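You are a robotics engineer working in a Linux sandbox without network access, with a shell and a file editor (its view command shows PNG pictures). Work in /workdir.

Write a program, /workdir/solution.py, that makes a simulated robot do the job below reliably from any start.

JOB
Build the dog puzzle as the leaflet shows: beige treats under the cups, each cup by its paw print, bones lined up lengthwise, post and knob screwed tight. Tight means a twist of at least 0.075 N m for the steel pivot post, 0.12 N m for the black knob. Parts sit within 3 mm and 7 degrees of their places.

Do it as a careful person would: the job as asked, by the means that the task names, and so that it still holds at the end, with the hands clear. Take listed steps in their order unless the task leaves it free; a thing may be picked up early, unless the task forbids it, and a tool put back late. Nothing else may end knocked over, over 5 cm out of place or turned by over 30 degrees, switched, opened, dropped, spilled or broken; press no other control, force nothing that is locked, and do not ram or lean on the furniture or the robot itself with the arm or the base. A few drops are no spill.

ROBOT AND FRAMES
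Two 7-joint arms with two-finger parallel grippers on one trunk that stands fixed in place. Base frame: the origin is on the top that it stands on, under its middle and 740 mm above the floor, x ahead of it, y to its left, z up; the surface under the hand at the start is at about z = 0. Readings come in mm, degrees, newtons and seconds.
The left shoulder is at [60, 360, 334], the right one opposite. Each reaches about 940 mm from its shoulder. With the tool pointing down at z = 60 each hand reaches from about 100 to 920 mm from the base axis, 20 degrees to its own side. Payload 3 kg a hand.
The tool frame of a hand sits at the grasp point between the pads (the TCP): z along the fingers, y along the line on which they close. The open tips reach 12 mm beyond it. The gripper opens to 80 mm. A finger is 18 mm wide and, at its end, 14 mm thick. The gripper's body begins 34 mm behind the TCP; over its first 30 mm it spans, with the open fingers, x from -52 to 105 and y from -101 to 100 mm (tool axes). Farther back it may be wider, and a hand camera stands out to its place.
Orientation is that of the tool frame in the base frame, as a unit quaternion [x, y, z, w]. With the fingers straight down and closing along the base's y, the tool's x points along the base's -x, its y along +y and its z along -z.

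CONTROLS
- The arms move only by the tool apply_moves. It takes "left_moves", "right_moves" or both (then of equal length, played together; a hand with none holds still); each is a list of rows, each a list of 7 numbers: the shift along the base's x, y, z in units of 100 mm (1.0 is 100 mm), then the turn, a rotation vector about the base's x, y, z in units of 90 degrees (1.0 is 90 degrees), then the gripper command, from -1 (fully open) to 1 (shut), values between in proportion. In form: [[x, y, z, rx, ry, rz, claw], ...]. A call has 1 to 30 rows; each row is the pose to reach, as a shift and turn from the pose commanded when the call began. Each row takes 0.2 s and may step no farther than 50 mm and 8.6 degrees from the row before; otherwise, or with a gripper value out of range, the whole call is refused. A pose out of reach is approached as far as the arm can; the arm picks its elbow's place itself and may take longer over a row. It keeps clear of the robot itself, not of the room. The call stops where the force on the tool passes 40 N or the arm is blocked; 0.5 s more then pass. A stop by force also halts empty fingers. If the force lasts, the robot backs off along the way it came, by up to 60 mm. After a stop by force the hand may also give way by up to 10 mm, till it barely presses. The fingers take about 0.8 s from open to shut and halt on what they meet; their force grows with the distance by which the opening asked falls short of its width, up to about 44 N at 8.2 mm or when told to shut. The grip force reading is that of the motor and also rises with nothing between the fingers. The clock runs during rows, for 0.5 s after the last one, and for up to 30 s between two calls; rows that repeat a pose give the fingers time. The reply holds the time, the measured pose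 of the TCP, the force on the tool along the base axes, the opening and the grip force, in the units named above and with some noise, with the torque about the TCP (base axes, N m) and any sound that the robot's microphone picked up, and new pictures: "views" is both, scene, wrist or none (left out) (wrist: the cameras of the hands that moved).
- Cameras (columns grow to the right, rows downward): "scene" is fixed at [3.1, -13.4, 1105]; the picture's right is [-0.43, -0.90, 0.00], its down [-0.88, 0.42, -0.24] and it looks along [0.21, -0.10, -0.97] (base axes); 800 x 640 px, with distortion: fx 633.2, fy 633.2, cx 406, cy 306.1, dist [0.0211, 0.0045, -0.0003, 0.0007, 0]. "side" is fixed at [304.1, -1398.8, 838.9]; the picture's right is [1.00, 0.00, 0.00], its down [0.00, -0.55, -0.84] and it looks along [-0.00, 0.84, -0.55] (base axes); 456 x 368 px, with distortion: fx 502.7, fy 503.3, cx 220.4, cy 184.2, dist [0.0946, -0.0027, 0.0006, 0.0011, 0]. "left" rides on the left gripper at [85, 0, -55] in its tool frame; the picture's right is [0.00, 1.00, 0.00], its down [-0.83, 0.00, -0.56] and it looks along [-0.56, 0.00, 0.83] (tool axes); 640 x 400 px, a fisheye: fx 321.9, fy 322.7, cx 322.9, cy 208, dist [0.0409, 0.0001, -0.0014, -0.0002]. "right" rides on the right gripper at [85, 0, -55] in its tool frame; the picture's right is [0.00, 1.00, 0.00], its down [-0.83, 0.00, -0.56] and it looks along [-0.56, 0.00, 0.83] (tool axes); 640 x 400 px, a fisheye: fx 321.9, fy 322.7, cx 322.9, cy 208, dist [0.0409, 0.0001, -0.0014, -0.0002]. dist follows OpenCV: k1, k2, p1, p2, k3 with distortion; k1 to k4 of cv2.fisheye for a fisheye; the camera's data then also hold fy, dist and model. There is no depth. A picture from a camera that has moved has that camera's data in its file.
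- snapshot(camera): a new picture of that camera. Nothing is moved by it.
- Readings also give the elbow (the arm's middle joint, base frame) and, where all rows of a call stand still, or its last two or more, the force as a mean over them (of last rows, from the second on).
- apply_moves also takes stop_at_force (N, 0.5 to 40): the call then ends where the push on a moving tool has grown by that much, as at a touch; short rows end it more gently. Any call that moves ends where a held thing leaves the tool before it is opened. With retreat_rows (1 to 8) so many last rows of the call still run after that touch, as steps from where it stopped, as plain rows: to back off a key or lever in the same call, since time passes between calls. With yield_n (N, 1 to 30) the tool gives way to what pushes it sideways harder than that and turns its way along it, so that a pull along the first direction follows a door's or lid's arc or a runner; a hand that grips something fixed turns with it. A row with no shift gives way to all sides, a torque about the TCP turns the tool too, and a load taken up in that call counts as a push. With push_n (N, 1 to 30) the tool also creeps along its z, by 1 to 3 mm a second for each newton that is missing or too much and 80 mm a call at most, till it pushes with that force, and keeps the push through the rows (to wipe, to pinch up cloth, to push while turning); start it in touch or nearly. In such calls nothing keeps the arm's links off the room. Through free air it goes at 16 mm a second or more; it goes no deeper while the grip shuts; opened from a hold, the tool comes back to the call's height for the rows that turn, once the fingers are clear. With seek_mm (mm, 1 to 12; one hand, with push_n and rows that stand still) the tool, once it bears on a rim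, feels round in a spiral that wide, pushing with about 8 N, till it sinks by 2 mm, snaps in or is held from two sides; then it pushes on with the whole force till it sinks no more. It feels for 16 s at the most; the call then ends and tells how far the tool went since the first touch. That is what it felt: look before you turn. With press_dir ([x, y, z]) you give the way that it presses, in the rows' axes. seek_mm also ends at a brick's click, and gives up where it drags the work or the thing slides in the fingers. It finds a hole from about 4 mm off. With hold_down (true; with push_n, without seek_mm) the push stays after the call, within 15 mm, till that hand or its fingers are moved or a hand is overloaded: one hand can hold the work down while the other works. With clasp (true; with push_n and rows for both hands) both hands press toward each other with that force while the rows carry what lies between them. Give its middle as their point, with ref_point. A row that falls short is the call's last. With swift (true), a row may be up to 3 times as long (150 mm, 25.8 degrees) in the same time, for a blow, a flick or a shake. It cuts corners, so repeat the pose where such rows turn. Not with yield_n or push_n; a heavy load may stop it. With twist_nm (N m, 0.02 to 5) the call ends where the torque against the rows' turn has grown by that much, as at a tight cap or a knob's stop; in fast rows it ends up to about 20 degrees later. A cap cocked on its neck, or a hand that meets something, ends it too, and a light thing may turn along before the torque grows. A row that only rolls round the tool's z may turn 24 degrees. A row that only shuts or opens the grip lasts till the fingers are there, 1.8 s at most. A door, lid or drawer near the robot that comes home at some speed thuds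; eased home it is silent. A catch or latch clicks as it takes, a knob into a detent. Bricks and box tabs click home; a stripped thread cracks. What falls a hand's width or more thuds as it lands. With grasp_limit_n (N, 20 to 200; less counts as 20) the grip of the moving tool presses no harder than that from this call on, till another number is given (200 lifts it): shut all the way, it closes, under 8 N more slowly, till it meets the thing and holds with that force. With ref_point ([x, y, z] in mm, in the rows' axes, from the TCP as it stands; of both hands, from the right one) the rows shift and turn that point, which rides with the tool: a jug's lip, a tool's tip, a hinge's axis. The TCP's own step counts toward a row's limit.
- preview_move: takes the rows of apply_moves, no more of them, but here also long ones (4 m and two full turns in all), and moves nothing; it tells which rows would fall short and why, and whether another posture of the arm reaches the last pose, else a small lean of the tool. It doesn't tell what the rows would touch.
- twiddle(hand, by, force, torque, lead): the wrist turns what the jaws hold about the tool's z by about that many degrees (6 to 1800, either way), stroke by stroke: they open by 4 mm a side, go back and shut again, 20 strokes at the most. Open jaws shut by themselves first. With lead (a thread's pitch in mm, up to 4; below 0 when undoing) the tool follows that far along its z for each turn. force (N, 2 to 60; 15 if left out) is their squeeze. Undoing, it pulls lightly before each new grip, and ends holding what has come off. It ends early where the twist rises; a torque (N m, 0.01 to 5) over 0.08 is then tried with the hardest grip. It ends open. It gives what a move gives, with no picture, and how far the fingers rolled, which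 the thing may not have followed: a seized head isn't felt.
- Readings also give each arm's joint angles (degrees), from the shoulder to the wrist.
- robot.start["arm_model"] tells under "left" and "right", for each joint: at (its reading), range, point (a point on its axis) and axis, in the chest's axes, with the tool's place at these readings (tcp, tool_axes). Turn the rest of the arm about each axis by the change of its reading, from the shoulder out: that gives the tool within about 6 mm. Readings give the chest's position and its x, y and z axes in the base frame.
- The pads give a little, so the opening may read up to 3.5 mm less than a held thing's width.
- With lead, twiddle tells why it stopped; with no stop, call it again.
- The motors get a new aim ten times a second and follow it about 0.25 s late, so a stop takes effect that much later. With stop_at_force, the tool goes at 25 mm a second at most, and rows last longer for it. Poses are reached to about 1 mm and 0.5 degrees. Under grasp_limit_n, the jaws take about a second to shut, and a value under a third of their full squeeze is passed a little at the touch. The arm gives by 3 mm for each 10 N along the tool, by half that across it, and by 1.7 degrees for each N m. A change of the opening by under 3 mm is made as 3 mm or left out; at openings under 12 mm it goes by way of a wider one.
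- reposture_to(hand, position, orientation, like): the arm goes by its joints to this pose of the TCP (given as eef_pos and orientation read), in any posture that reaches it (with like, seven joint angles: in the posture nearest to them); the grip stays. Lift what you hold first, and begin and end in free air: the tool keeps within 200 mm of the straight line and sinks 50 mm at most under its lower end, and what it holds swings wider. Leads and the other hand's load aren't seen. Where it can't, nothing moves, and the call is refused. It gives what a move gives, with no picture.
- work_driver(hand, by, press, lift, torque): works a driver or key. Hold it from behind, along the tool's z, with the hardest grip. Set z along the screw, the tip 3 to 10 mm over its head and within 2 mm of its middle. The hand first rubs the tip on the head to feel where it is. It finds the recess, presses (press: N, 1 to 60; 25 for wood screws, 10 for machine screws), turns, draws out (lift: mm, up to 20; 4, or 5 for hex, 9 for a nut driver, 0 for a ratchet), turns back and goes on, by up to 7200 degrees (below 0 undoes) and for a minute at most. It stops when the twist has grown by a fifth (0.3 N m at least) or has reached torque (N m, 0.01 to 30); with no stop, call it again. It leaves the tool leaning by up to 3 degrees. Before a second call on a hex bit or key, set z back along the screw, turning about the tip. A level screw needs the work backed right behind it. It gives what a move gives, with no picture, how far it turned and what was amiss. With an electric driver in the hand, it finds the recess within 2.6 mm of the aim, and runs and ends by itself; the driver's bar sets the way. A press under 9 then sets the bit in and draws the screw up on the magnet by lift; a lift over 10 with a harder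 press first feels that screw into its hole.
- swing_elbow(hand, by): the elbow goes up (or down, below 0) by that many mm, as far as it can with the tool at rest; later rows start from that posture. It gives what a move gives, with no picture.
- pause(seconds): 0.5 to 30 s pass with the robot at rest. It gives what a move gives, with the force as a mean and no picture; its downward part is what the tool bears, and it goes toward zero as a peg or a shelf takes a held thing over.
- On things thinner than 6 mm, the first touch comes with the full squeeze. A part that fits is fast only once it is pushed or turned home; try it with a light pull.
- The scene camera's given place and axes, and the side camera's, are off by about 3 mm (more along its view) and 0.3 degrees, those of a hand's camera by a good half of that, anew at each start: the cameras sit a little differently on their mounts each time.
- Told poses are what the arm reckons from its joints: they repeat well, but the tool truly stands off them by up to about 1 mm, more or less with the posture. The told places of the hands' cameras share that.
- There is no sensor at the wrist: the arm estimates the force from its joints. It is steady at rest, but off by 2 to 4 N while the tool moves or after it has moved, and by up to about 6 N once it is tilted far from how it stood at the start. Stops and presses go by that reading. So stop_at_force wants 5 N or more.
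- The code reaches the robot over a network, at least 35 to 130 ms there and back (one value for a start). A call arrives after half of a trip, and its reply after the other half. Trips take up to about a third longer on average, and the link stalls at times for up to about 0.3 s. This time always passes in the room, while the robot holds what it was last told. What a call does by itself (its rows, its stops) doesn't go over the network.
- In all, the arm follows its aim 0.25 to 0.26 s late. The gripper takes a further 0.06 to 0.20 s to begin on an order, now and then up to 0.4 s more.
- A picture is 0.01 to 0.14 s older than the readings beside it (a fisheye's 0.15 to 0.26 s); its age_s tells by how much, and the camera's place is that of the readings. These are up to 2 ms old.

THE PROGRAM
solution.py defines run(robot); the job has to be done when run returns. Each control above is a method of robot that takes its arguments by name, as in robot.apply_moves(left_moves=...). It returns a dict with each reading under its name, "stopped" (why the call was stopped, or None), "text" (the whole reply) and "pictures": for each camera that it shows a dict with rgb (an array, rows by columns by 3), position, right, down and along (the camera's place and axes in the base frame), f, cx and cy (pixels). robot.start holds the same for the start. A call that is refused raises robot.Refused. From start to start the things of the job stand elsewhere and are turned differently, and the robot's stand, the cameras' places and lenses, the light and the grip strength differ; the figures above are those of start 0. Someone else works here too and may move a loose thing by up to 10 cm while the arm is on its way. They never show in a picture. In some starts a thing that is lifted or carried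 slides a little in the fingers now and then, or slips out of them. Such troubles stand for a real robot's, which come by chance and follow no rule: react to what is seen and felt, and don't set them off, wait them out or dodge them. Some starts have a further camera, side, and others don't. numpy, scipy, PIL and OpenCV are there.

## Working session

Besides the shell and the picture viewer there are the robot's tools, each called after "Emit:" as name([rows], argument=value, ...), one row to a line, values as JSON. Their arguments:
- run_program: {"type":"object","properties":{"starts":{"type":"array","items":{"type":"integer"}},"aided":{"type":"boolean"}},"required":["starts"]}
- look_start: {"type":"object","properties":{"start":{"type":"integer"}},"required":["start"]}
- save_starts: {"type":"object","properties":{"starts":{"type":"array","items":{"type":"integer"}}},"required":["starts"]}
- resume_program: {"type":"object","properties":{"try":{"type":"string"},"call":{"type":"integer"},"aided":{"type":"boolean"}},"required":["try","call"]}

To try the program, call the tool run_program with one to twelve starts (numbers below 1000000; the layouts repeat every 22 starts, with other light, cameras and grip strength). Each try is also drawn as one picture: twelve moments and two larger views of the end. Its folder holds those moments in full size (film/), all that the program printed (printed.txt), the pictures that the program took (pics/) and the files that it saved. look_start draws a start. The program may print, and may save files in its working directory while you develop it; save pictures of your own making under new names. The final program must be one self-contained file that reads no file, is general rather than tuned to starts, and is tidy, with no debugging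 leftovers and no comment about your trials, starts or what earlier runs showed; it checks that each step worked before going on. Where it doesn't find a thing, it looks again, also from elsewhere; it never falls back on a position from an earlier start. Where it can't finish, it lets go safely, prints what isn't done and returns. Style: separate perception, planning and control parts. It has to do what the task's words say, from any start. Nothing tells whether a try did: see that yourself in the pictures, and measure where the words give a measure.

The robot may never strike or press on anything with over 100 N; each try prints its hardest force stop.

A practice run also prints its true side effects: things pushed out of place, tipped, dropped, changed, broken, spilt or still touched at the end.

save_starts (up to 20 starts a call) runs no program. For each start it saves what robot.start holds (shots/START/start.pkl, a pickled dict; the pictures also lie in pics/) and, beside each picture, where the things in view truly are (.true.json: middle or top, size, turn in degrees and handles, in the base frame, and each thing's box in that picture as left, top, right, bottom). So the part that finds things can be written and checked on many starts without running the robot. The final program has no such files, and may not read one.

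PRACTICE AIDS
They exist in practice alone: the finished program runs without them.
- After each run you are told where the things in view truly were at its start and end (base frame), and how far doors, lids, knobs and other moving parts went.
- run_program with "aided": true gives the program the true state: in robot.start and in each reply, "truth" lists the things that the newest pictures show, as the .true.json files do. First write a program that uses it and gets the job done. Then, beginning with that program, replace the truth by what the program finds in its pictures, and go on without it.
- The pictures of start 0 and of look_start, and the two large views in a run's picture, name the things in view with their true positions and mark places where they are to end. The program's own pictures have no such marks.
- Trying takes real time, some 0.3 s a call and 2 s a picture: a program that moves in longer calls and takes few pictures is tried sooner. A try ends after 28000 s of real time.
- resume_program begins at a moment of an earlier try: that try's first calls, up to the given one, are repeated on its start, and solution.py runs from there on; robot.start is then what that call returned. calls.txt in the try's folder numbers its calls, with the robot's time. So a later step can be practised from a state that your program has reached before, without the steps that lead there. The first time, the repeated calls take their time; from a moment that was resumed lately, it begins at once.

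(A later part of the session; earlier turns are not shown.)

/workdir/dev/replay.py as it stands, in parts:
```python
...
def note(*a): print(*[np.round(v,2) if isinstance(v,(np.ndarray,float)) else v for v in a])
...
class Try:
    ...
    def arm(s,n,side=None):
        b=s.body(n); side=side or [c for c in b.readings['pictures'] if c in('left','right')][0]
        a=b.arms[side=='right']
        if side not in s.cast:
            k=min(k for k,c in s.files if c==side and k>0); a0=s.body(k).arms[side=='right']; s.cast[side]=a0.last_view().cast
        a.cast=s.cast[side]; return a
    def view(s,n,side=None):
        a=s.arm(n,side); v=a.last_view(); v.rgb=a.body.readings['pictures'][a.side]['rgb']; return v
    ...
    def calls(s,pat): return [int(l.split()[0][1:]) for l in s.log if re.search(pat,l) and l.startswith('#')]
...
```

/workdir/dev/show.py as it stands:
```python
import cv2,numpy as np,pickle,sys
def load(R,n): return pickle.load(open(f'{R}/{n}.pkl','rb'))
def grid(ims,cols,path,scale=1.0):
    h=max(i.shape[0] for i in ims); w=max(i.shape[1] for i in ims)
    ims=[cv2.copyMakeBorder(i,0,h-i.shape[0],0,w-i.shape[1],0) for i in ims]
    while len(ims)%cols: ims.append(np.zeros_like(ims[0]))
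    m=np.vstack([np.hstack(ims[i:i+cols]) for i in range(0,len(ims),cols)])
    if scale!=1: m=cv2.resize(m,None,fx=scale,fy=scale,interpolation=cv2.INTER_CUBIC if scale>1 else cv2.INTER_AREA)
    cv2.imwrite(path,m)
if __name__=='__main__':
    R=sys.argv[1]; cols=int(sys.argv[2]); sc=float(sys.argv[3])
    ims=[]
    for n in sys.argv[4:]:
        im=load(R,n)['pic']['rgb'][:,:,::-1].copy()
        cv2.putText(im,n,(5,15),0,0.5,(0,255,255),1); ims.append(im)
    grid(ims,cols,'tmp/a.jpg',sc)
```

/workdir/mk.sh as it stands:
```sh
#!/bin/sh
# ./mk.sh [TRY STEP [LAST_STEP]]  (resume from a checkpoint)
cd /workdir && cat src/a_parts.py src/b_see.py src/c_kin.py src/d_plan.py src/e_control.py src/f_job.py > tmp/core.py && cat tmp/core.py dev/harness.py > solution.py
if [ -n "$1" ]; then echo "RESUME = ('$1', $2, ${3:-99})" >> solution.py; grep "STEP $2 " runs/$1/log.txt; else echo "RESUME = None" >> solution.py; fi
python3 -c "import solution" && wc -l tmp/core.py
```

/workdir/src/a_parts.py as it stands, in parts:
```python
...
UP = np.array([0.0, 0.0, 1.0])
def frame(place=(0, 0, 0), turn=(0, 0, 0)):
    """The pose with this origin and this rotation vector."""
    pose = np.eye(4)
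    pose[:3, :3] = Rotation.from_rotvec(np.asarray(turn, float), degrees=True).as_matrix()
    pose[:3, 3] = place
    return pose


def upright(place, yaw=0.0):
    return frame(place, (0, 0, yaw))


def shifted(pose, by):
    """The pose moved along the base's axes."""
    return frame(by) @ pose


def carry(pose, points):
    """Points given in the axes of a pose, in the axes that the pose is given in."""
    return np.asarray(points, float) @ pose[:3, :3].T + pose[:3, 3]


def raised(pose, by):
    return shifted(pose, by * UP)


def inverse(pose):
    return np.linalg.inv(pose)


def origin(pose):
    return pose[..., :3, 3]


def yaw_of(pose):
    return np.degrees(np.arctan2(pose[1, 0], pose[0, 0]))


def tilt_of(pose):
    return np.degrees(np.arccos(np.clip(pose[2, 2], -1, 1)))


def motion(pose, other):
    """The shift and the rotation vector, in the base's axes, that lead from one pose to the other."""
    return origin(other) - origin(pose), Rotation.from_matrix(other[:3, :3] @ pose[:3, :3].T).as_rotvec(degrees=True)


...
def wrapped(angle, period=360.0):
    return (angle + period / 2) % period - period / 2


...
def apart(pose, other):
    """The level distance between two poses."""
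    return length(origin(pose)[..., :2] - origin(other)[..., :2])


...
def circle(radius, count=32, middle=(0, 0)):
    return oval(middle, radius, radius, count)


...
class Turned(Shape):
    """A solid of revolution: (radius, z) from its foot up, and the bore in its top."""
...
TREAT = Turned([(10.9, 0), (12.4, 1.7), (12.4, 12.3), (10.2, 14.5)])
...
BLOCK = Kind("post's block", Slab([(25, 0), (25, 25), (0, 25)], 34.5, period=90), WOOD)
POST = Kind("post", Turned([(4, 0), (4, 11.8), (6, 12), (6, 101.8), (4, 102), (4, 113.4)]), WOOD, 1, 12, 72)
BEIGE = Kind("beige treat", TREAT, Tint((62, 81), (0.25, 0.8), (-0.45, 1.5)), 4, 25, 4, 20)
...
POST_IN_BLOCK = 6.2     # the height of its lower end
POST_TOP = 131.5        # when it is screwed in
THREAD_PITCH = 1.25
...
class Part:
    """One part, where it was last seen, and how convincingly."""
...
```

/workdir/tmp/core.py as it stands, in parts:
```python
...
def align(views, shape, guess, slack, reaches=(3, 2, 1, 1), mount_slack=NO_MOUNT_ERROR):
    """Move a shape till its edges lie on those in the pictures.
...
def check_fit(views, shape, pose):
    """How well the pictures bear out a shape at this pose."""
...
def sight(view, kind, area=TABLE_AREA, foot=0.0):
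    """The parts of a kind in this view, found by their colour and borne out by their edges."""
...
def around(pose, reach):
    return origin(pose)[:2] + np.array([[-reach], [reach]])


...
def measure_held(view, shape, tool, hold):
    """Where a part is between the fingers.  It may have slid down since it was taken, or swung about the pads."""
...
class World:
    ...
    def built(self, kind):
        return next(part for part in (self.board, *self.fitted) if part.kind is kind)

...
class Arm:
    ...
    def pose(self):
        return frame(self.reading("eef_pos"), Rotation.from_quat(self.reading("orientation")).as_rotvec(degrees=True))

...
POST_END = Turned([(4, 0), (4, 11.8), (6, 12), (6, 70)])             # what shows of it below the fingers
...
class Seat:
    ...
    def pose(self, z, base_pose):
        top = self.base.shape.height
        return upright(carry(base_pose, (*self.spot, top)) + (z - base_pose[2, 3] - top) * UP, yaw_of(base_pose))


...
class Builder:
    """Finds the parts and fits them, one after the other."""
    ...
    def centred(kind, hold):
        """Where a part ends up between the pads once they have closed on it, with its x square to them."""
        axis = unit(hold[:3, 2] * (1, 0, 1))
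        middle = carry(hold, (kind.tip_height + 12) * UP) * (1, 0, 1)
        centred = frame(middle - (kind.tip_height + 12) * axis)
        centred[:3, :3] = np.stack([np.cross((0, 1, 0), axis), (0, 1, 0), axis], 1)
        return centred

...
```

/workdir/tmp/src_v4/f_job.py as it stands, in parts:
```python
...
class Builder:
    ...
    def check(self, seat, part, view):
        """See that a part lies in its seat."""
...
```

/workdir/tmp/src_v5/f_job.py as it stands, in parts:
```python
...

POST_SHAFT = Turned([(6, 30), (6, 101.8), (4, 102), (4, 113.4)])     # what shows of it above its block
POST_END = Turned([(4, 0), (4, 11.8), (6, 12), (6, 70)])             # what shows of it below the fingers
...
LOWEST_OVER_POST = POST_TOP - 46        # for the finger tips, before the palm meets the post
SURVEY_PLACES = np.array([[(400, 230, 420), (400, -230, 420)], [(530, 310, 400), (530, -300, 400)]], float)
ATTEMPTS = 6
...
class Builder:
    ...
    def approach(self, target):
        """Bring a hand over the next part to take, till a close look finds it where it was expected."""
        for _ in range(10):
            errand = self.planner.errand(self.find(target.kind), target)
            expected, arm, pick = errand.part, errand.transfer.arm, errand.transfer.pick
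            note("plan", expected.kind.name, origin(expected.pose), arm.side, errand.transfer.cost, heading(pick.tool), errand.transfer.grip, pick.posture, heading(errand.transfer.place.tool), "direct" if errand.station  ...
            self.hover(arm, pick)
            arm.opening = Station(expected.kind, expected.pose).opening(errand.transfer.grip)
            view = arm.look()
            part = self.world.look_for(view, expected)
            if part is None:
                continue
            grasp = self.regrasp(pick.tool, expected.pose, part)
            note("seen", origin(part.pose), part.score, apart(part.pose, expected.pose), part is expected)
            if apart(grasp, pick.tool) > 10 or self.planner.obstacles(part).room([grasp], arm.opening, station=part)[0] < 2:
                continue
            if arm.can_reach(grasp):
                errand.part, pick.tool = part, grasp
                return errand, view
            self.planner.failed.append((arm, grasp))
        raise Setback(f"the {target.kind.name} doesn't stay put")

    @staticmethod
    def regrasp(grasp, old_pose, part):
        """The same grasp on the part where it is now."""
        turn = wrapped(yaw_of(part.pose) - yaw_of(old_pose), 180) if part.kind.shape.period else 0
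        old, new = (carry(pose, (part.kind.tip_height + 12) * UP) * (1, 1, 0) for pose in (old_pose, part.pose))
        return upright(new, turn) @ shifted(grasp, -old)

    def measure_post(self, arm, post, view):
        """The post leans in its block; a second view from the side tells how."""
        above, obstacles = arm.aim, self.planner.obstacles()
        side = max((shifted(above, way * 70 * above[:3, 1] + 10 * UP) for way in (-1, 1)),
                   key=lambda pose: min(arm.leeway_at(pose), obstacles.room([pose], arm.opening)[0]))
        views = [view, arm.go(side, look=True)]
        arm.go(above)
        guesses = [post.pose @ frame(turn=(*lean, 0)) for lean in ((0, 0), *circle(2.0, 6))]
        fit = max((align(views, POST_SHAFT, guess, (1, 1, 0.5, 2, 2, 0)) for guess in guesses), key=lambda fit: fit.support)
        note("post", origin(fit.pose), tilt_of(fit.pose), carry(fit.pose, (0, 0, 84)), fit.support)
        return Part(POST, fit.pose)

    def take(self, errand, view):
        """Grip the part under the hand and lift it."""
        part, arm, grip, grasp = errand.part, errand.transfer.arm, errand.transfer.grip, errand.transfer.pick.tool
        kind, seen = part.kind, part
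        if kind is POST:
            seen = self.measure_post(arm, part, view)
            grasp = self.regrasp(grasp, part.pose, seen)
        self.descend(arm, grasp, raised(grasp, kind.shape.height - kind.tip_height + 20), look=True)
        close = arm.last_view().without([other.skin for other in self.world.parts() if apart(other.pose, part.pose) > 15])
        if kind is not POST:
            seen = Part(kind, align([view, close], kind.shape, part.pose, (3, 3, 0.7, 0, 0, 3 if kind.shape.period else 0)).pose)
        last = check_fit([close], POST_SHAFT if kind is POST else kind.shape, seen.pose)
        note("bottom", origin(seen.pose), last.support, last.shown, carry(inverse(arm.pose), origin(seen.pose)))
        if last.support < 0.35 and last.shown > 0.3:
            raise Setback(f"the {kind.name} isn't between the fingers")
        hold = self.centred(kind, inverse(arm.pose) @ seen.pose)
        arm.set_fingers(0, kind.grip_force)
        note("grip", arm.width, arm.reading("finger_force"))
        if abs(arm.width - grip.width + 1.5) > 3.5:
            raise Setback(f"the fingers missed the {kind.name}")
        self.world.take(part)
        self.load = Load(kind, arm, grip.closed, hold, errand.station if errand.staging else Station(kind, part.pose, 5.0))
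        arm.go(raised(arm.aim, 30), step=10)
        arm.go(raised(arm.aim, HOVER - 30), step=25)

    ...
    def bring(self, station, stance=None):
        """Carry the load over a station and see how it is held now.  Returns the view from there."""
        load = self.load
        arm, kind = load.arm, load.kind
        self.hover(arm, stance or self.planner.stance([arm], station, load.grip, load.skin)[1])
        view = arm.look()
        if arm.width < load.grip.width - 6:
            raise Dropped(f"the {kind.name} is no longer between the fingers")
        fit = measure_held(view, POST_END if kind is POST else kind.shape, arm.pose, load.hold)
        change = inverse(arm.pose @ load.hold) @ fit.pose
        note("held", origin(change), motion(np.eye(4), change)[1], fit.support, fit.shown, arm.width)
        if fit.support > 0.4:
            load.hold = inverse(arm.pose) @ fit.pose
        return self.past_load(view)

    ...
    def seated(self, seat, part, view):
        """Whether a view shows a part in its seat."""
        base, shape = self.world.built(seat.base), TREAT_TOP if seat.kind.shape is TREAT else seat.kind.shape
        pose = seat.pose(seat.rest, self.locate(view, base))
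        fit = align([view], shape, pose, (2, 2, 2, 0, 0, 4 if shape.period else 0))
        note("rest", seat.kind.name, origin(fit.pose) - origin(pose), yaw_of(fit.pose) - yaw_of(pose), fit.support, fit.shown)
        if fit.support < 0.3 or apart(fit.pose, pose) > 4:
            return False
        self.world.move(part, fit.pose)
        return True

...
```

View /workdir/tmp/a.jpg

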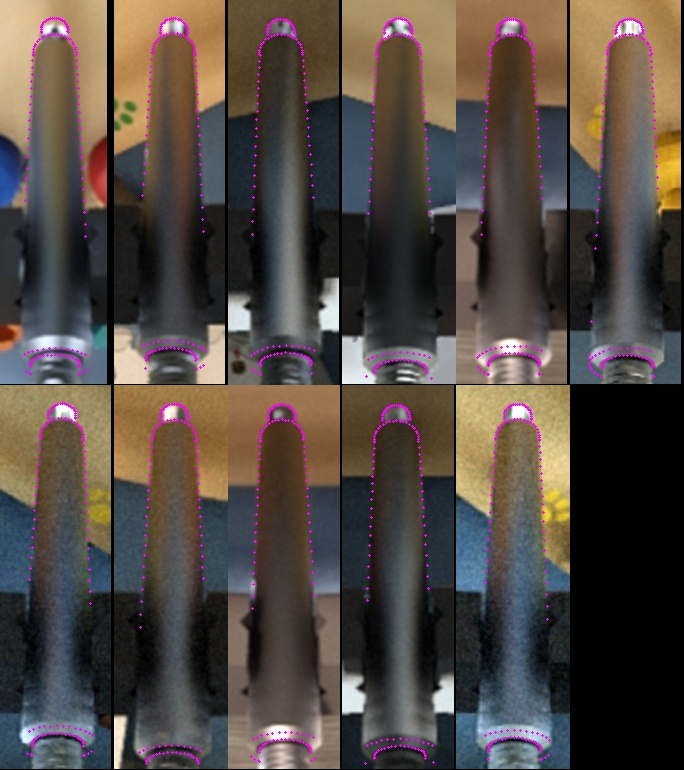

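```bash
cd /workdir && cat > tmp/q.py <<'E'
import sys; sys.path.insert(0,'dev')
from replay import *
D=[]
for R in sorted(glob.glob('runs/029*')+glob.glob('runs/023*')+glob.glob('runs/024*')):
  T=Try(os.path.basename(R))
  ns=T.calls(r'seen \[[^\]]* 6.2\]')
  if not ns or R.endswith('029_start4'): continue
  n=ns[-1]; m=T.calls(r'bottom \[[^\]]* [3-7]\.\d\]')[0]
  ks=[k for k in range(n,m+9) if (k,'right') in T.files or (k,'left') in T.files]
  vs=[T.view(k) for k in ks]
  ref=np.array((450,75 if vs[0].eye[1]>-130 else -325,0.))
  D.append((vs,raised(sight(vs[0],BLOCK,around(frame(ref),30))[0].pose,POST_IN_BLOCK),T.arm(ks[2]).pose,T.arm(ks[3]).pose))
for name,prof in dict(old=[(6,30),(6,101.8),(4,102),(4,113.4)],a=[(6,30),(6,100),(4,100.2),(4,111.6)],b=[(6,30),(6,100),(4,102),(4,112)],c=[(6,30),(6,100),(4,102),(4,113.4)],d=[(6,30),(6,99),(4.5,100.5),(4,100.6),(4,111.6)],e=[(6,30),(6,100.5),(4,102),(4,110)]).items():
  S=Turned(prof); out=[]
  for vs,post,p0,p1 in D:
    guesses = [post @ frame(turn=(*lean, 0)) for lean in ((0, 0), *circle(1.5, 6))]
    fit = max((align(vs[:2], S, guess, (1, 1, 0.5, 2, 2, 0)) for guess in guesses), key=lambda fit: fit.support)
    hold=Builder.centred(POST,inverse(p0)@fit.pose)
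    f=measure_held(vs[3],POST_END,p1,hold); ch=inverse(p1@hold)@f.pose
    out.append([fit.pose[2,3],fit.support,check_fit(vs[2:3],S,fit.pose).support,*origin(ch),motion(np.eye(4),ch)[1][1],f.support])
  print(name,np.mean(out,0),np.std(out,0))
E
python3 tmp/q.py
```

```text
old [ 4.4   0.61  0.64  1.06  0.03  1.05 -0.7   0.76] [0.61 0.05 0.12 0.24 0.28 0.47 0.32 0.06]
a [ 4.77  0.66  0.67  1.26  0.03  1.04 -1.07  0.75] [0.38 0.04 0.06 0.22 0.28 0.62 0.36 0.06]
b [ 4.48  0.65  0.79  1.2   0.03  1.08 -0.98  0.75] [0.22 0.04 0.08 0.21 0.28 0.63 0.36 0.07]
c [ 4.67  0.63  0.69  1.21  0.03  1.17 -0.95  0.75] [0.49 0.04 0.11 0.27 0.28 0.62 0.45 0.05]
d [ 5.13  0.65  0.73  1.27  0.03  1.17 -1.06  0.75] [0.41 0.04 0.14 0.19 0.28 0.58 0.37 0.06]
e [ 4.4   0.72  0.81  1.25  0.03  1.27 -1.06  0.75] [0.32 0.04 0.07 0.29 0.28 0.69 0.46 0.06]
```

```bash
cd /workdir && python3 - <<'E'
s=open('tmp/q.py').read()
i=s.index('for name,prof')
s=s[:i]+'''
for sh,top in [(a,b) for a in (97,98,99) for b in (106,107,108,109)]:
  S=Turned([(6,30),(6,sh),(4.6,sh+1.4),(4,sh+1.5),(4,top-0.8),(3.2,top)]); out=[]
  for vs,post,p0,p1 in D:
    guesses = [post @ frame(turn=(*lean, 0)) for lean in ((0, 0), *circle(1.5, 3))]
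    fit = max((align(vs[:2], S, guess, (1, 1, 0.1, 2, 2, 0)) for guess in guesses), key=lambda fit: fit.support)
    hold=Builder.centred(POST,inverse(p0)@fit.pose)
    f=measure_held(vs[3],POST_END,p1,hold); ch=inverse(p1@hold)@f.pose
    out.append([fit.pose[2,3],fit.support,check_fit(vs[2:3],S,fit.pose).support,*origin(ch),motion(np.eye(4),ch)[1][1],f.support,*carry(inverse(p1),origin(f.pose))[[0,2]]])
  print(sh,top,np.mean(out,0),np.std(out,0)[[3,5]])
'''
open('tmp/q.py','w').write(s)
E
python3 tmp/q.py
```

```text
97 106 [ 6.28  0.61  0.54  1.2   0.04  1.32 -1.05  0.71  0.2  82.63] [0.26 0.99]
97 107 [ 6.29  0.7   0.53  1.19  0.05  1.33 -1.01  0.72  0.1  82.6 ] [0.19 0.82]
97 108 [ 6.23  0.73  0.47  1.16  0.05  1.29 -1.04  0.73 -0.11 82.7 ] [0.22 0.71]
97 109 [ 6.17  0.69  0.46  1.14  0.05  1.25 -0.98  0.75 -0.26 82.79] [0.22 0.64]
98 106 [ 6.29  0.61  0.74  1.2   0.05  1.35 -1.02  0.71  0.21 82.59] [0.23 0.96]
98 107 [ 6.29  0.65  0.8   1.15  0.05  1.43 -0.97  0.72  0.16 82.51] [0.22 0.83]
98 108 [ 6.2   0.72  0.78  1.19  0.05  1.22 -1.01  0.74 -0.22 82.79] [0.21 0.61]
98 109 [ 6.13  0.73  0.68  1.17  0.04  1.15 -0.99  0.75 -0.42 82.92] [0.26 0.51]
99 106 [ 6.29  0.59  0.63  1.17  0.04  1.25 -0.97  0.71  0.14 82.69] [0.27 0.95]
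99 107 [ 6.3   0.65  0.6   1.16  0.05  1.41 -0.98  0.72  0.17 82.52] [0.25 0.84]
99 108 [ 6.22  0.67  0.68  1.19  0.05  1.18 -0.98  0.73 -0.2  82.81] [0.23 0.61]
99 109 [ 6.11  0.7   0.77  1.2   0.04  1.06 -1.02  0.76 -0.53 83.02] [0.19 0.52]
```

```bash
cd /workdir && python3 - <<'E'
s=open('tmp/q.py').read()
i=s.index('for sh,top')
s=s[:i]+'''
S=Turned([(6,30),(6,98.2),(4,99.8),(4,108.3)]); H=[]
for vs,post,p0,p1 in D:
    guesses = [post @ frame(turn=(*lean, 0)) for lean in ((0, 0), *circle(1.5, 3))]
    fit = max((align(vs[:2], S, guess, (1, 1, 0.2, 2, 2, 0)) for guess in guesses), key=lambda fit: fit.support)
    print(origin(fit.pose)-origin(post),round(tilt_of(fit.pose),1),round(fit.support,2),round(check_fit(vs[2:3],S,fit.pose).support,2))
    H.append(Builder.centred(POST,inverse(p0)@fit.pose))
for prof in ([(4,0),(4,11.8),(6,12),(6,70)],[(4,0),(4,11.8),(6.15,12),(6.15,70)],[(4,0),(4,11),(6,12.5),(6,70)],[(3.3,0),(4,0.7),(4,11.8),(5,12),(6,13),(6,70)],[(4,0),(4,11.8),(6,12),(6,40)],[(4,0),(4,11.8),(6,12),(6,98.2),(4,99.8),(4,108.3)],[(4,0),(4,11.8),(4.1,12),(6,13.6),(6,98.2),(4,99.8),(4,108.3)]):
  E=Turned(prof); out=[]
  for (vs,post,p0,p1),hold in zip(D,H):
    f=measure_held(vs[3],E,p1,hold); ch=inverse(p1@hold)@f.pose
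    out.append([*origin(ch),motion(np.eye(4),ch)[1][1],f.support,*carry(inverse(p1),origin(f.pose))[[0,2]]])
  print(prof,np.mean(out,0),np.std(out,0))
'''
open('tmp/q.py','w').write(s)
E
python3 tmp/q.py
```

```text
[-0.91  1.52 -0.43] 1.1 0.67 0.88
[-1.82 -0.62 -0.22] 1.0 0.78 0.83
[-1.68  0.92 -0.07] 0.9 0.77 0.76
[ 2.13 -0.31 -0.43] 1.1 0.75 0.67
[ 0.69  1.74 -0.21] 0.9 0.74 0.72
[-2.26  0.16  0.02] 1.2 0.81 0.65
[-2.02 -0.07 -0.26] 1.0 0.69 0.8
[-2.03  0.3  -0.23] 1.1 0.72 0.85
[ 0.66  1.74 -0.29] 0.9 0.75 0.79
[-1.86  0.24 -0.39] 0.9 0.7 0.65
[(4, 0), (4, 11.8), (6, 12), (6, 70)] [ 1.19  0.04  1.25 -0.99  0.75 -0.45 83.  ] [0.23 0.27 0.55 0.34 0.06 0.3  0.45]
[(4, 0), (4, 11.8), (6.15, 12), (6.15, 70)] [ 1.29  0.05  1.28 -0.89  0.73 -0.55 82.97] [0.18 0.26 0.58 0.35 0.08 0.37 0.58]
[(4, 0), (4, 11), (6, 12.5), (6, 70)] [ 1.2   0.05  0.94 -1.08  0.74 -0.45 83.31] [0.27 0.27 0.45 0.44 0.05 0.35 0.46]
[(3.3, 0), (4, 0.7), (4, 11.8), (5, 12), (6, 13), (6, 70)] [ 1.12  0.04  0.65 -1.06  0.76 -0.37 83.6 ] [0.2  0.28 0.39 0.34 0.05 0.37 0.47]
[(4, 0), (4, 11.8), (6, 12), (6, 40)] [ 0.63  0.04  2.37 -0.7   0.69  0.09 81.87] [0.18 0.28 0.31 0.13 0.04 0.36 0.38]
[(4, 0), (4, 11.8), (6, 12), (6, 98.2), (4, 99.8), (4, 108.3)] [ 1.61  0.03  0.73 -1.41  0.92 -0.86 83.53] [0.32 0.28 0.3  0.3  0.04 0.3  0.31]
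[(4, 0), (4, 11.8), (4.1, 12), (6, 13.6), (6, 98.2), (4, 99.8), (4, 108.3)] [ 0.81  0.02  0.26 -0.5   0.81 -0.06 83.99] [0.32 0.27 0.32 0.41 0.05 0.26 0.4 ]
```

```bash
cd /workdir && python3 - <<'E'
p='src/a_parts.py'; s=open(p).read()
s=s.replace("Turned([(4, 0), (4, 11.8), (6, 12), (6, 101.8), (4, 102), (4, 113.4)])","Turned([(4, 0), (4, 11.9), (6, 13.6), (6, 98.2), (4, 99.8), (4, 108.3)])")
s=s.replace("POST_TOP = 131.5 ","POST_TOP = 126.5 ")
open(p,'w').write(s)
p='src/f_job.py'; s=open(p).read()
a=s.index("POST_SHAFT = "); b=s.index("SURVEY_PLACES")
s=s[:a]+'''POST_SHAFT = Turned([(6, 28.3), *POST.shape.profile[3:]])       # what shows of it above its block
TREAT_TOP = Turned(TREAT.profile[-2:])                          # what shows of it in its seat
LOWEST_OVER_POST = POST_TOP - 41        # for the finger tips, before the palm comes near the post
'''+s[b:]
a=s.index("    def measure_post"); b=s.index("    def take(")
s=s[:a]+s[b:]
s=s.replace('''        kind, seen = part.kind, part
        if kind is POST:
            seen = self.measure_post(arm, part, view)
            grasp = self.regrasp(grasp, part.pose, seen)
''','''        kind, shape = part.kind, POST_SHAFT if part.kind is POST else part.kind.shape
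''')
s=s.replace('''        if kind is not POST:
            seen = Part(kind, align([view, close], kind.shape, part.pose, (3, 3, 0.7, 0, 0, 3 if kind.shape.period else 0)).pose)
        last = check_fit([close], POST_SHAFT if kind is POST else kind.shape, seen.pose)
        note("bottom", origin(seen.pose), last.support, last.shown, carry(inverse(arm.pose), origin(seen.pose)))
''','''        pose = align([view, close], shape, part.pose, (3, 3, 0.7, 0, 0, 3 if shape.period else 0)).pose
        last = check_fit([close], shape, pose)
        note("bottom", origin(pose), last.support, last.shown, carry(inverse(arm.pose), origin(pose)))
''')
s=s.replace("inverse(arm.pose) @ seen.pose)","inverse(arm.pose) @ pose)")
s=s.replace("measure_held(view, POST_END if kind is POST else kind.shape,","measure_held(view, kind.shape,")
s=s.replace('''            if apart(grasp, pick.tool) > 10''','''            if apart(grasp, pick.tool) > 10''')
s=s.replace('''    @staticmethod
    def regrasp(grasp, old_pose, part):
        """The same grasp on the part where it is now."""
        turn = wrapped(yaw_of(part.pose) - yaw_of(old_pose), 180) if part.kind.shape.period else 0
        old, new = (carry(pose, (part.kind.tip_height + 12) * UP) * (1, 1, 0) for pose in (old_pose, part.pose))
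        return upright(new, turn) @ shifted(grasp, -old)
''','''    @staticmethod
    def regrasp(grasp, old_pose, part):
        """The same grasp on the part where it is now."""
        turn = wrapped(yaw_of(part.pose) - yaw_of(old_pose), 180) if part.kind.shape.period else 0
        return upright(origin(part.pose), turn) @ shifted(grasp, -origin(old_pose))
''')
open(p,'w').write(s)
E
./mk.sh && cat > tmp/q.py <<'E'
import sys; sys.path.insert(0,'dev')
from replay import *
for R in sorted(glob.glob('runs/029*')+glob.glob('runs/023*')+glob.glob('runs/024*')):
  T=Try(os.path.basename(R))
  ns=T.calls(r'seen \[[^\]]* 6.2\]')
  if not ns: continue
  n=ns[-1]; m=T.calls(r'bottom \[[^\]]* [3-7]\.\d\]')[0]
  ks=[k for k in range(n,m+9) if (k,'right') in T.files or (k,'left') in T.files]
  vs=[T.view(k) for k in ks]
  ref=np.array((450,75 if vs[0].eye[1]>-130 else -325,0.))
  post=raised(sight(vs[0],BLOCK,around(frame(ref),30))[0].pose,POST_IN_BLOCK)
  pose=align([vs[0],vs[2]],POST_SHAFT,post,(3,3,.7,0,0,0)).pose
  p0,p1=T.arm(ks[2]).pose,T.arm(ks[3]).pose
  hold=Builder.centred(POST,inverse(p0)@pose); f=measure_held(vs[3],POST.shape,p1,hold); ch=inverse(p1@hold)@f.pose
  r=''
  for k in T.calls('rest post'):
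    ck=[c for c in pickle.load(open(T.R+'/check.pkl','rb')) if c['step']==9]
    if not ck: continue
    bp=ck[0]['world']['board'][1]['pose']; g=upright((*bp[:2,3],18.1)); ff=align([T.view(k)],POST.shape,g,(2,2,2,0,0,0)); r=(origin(ff.pose)-origin(g),round(ff.support,2))
  print(R[5:],origin(pose)-origin(post),round(check_fit(vs[2:3],POST_SHAFT,pose).support,2),'held',origin(ch),motion(np.eye(4),ch)[1][1].round(1),round(f.support,2),'rest',r)
E
python3 tmp/q.py;  grep -h -A8 "STEP 18" runs/029*/log.txt | grep -E "lower|held"
```

```text
1969 tmp/core.py
023_start2 [-0.26  0.23 -0.02] 0.89 held [ 0.76 -0.16  0.07] -0.3 0.92 rest (array([-3.11,  0.53, -3.75]), np.float64(0.72))
023_start3 [-0.76 -0.66  0.43] 0.82 held [ 0.29 -0.06  0.09] -0.1 0.8 rest (array([-1.3 ,  0.56, -1.8 ]), np.float64(0.78))
023_start4 [-0.63  0.32  0.3 ] 0.81 held [0.12 0.01 0.33] -0.2 0.82 rest (array([0.63, 0.35, 0.58]), np.float64(0.69))
023_start5 [ 1.19 -0.5   0.87] 0.89 held [ 0.77 -0.06 -0.99] -0.3 0.9 rest (array([-0.19, -0.11, -0.85]), np.float64(0.7))
024_start19 [0.48 0.58 0.47] 0.92 held [ 0.14  0.27 -0.16] -0.3 0.81 rest (array([-1.45, -0.72, -1.71]), np.float64(0.59))
024_start26 [-0.83  0.28  0.45] 0.81 held [0.6  0.62 0.14] -0.3 0.92 rest (array([-0.34,  0.67, -3.35]), np.float64(0.65))
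024_start9 [-0.53 -0.12  0.25] 0.82 held [ 0.34 -0.12  0.52] -0.8 0.89 rest (array([ 0.99,  2.58, -3.15]), np.float64(0.67))
029_start12 [-0.6  -0.17  0.29] 0.76 held [0.63 0.07 0.38] -1.0 0.77 rest (array([-1.34, -0.16, -2.42]), np.float64(0.6))
029_start19 [0.35 0.85 0.72] 0.91 held [ 1.15 -0.03 -0.76] -0.5 0.87 rest (array([-1.01, -1.33, -2.25]), np.float64(0.67))
029_start4 [-0.99  0.02  0.6 ] 0.86 held [0.86 0.24 0.46] -0.7 0.87 rest (array([ 0.77,  0.96, -1.56]), np.float64(0.57))
029_start9 [-0.81 -0.1   0.59] 0.82 held [ 0.75 -0.43 -0.12] -0.7 0.88 rest (array([-0.08,  1.1 , -1.92]), np.float64(0.65))
#370 t862 held [0.4 0.5 -0.8] [-0.1 0.4 0.0] 0.78 0.76 33.30
#373 t868 lower True -0.10 [0.6 0.1 -0.1] [0.2 -0.4 2.2]
#356 t800 held [0.1 -0.6 0.3] [0.1 -0.9 0.0] 0.85 0.79 33.00
#359 t806 lower True 0.92 [0.1 -0.2 0.9] [1.8 1.0 1.5]
#385 t903 held [-0.1 -0.1 -0.7] [0.1 -0.0 0.0] 0.83 0.76 33.30
#388 t908 lower True 1.15 [-0.1 0.1 1.2] [-0.2 -1.6 0.3]
#377 t860 held [0.4 0.1 -0.9] [-0.1 0.0 -0.0] 0.89 0.78 33.70
#380 t866 lower True 0.58 [-0.4 0.0 0.6] [-1.4 -0.5 -0.1]
```

```bash
cd /workdir && python3 - <<'E'
p='src/f_job.py'; s=open(p).read()
s=s.replace('''        base, shape = self.world.built(seat.base), TREAT_TOP if seat.kind.shape is TREAT else seat.kind.shape
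''','''        base, shape = self.world.built(seat.base), {TREAT: TREAT_TOP, POST.shape: POST_SHAFT}.get(seat.kind.shape, seat.kind.shape)
''')
open(p,'w').write(s)
E
./mk.sh
```

```text
1969 tmp/core.py
```

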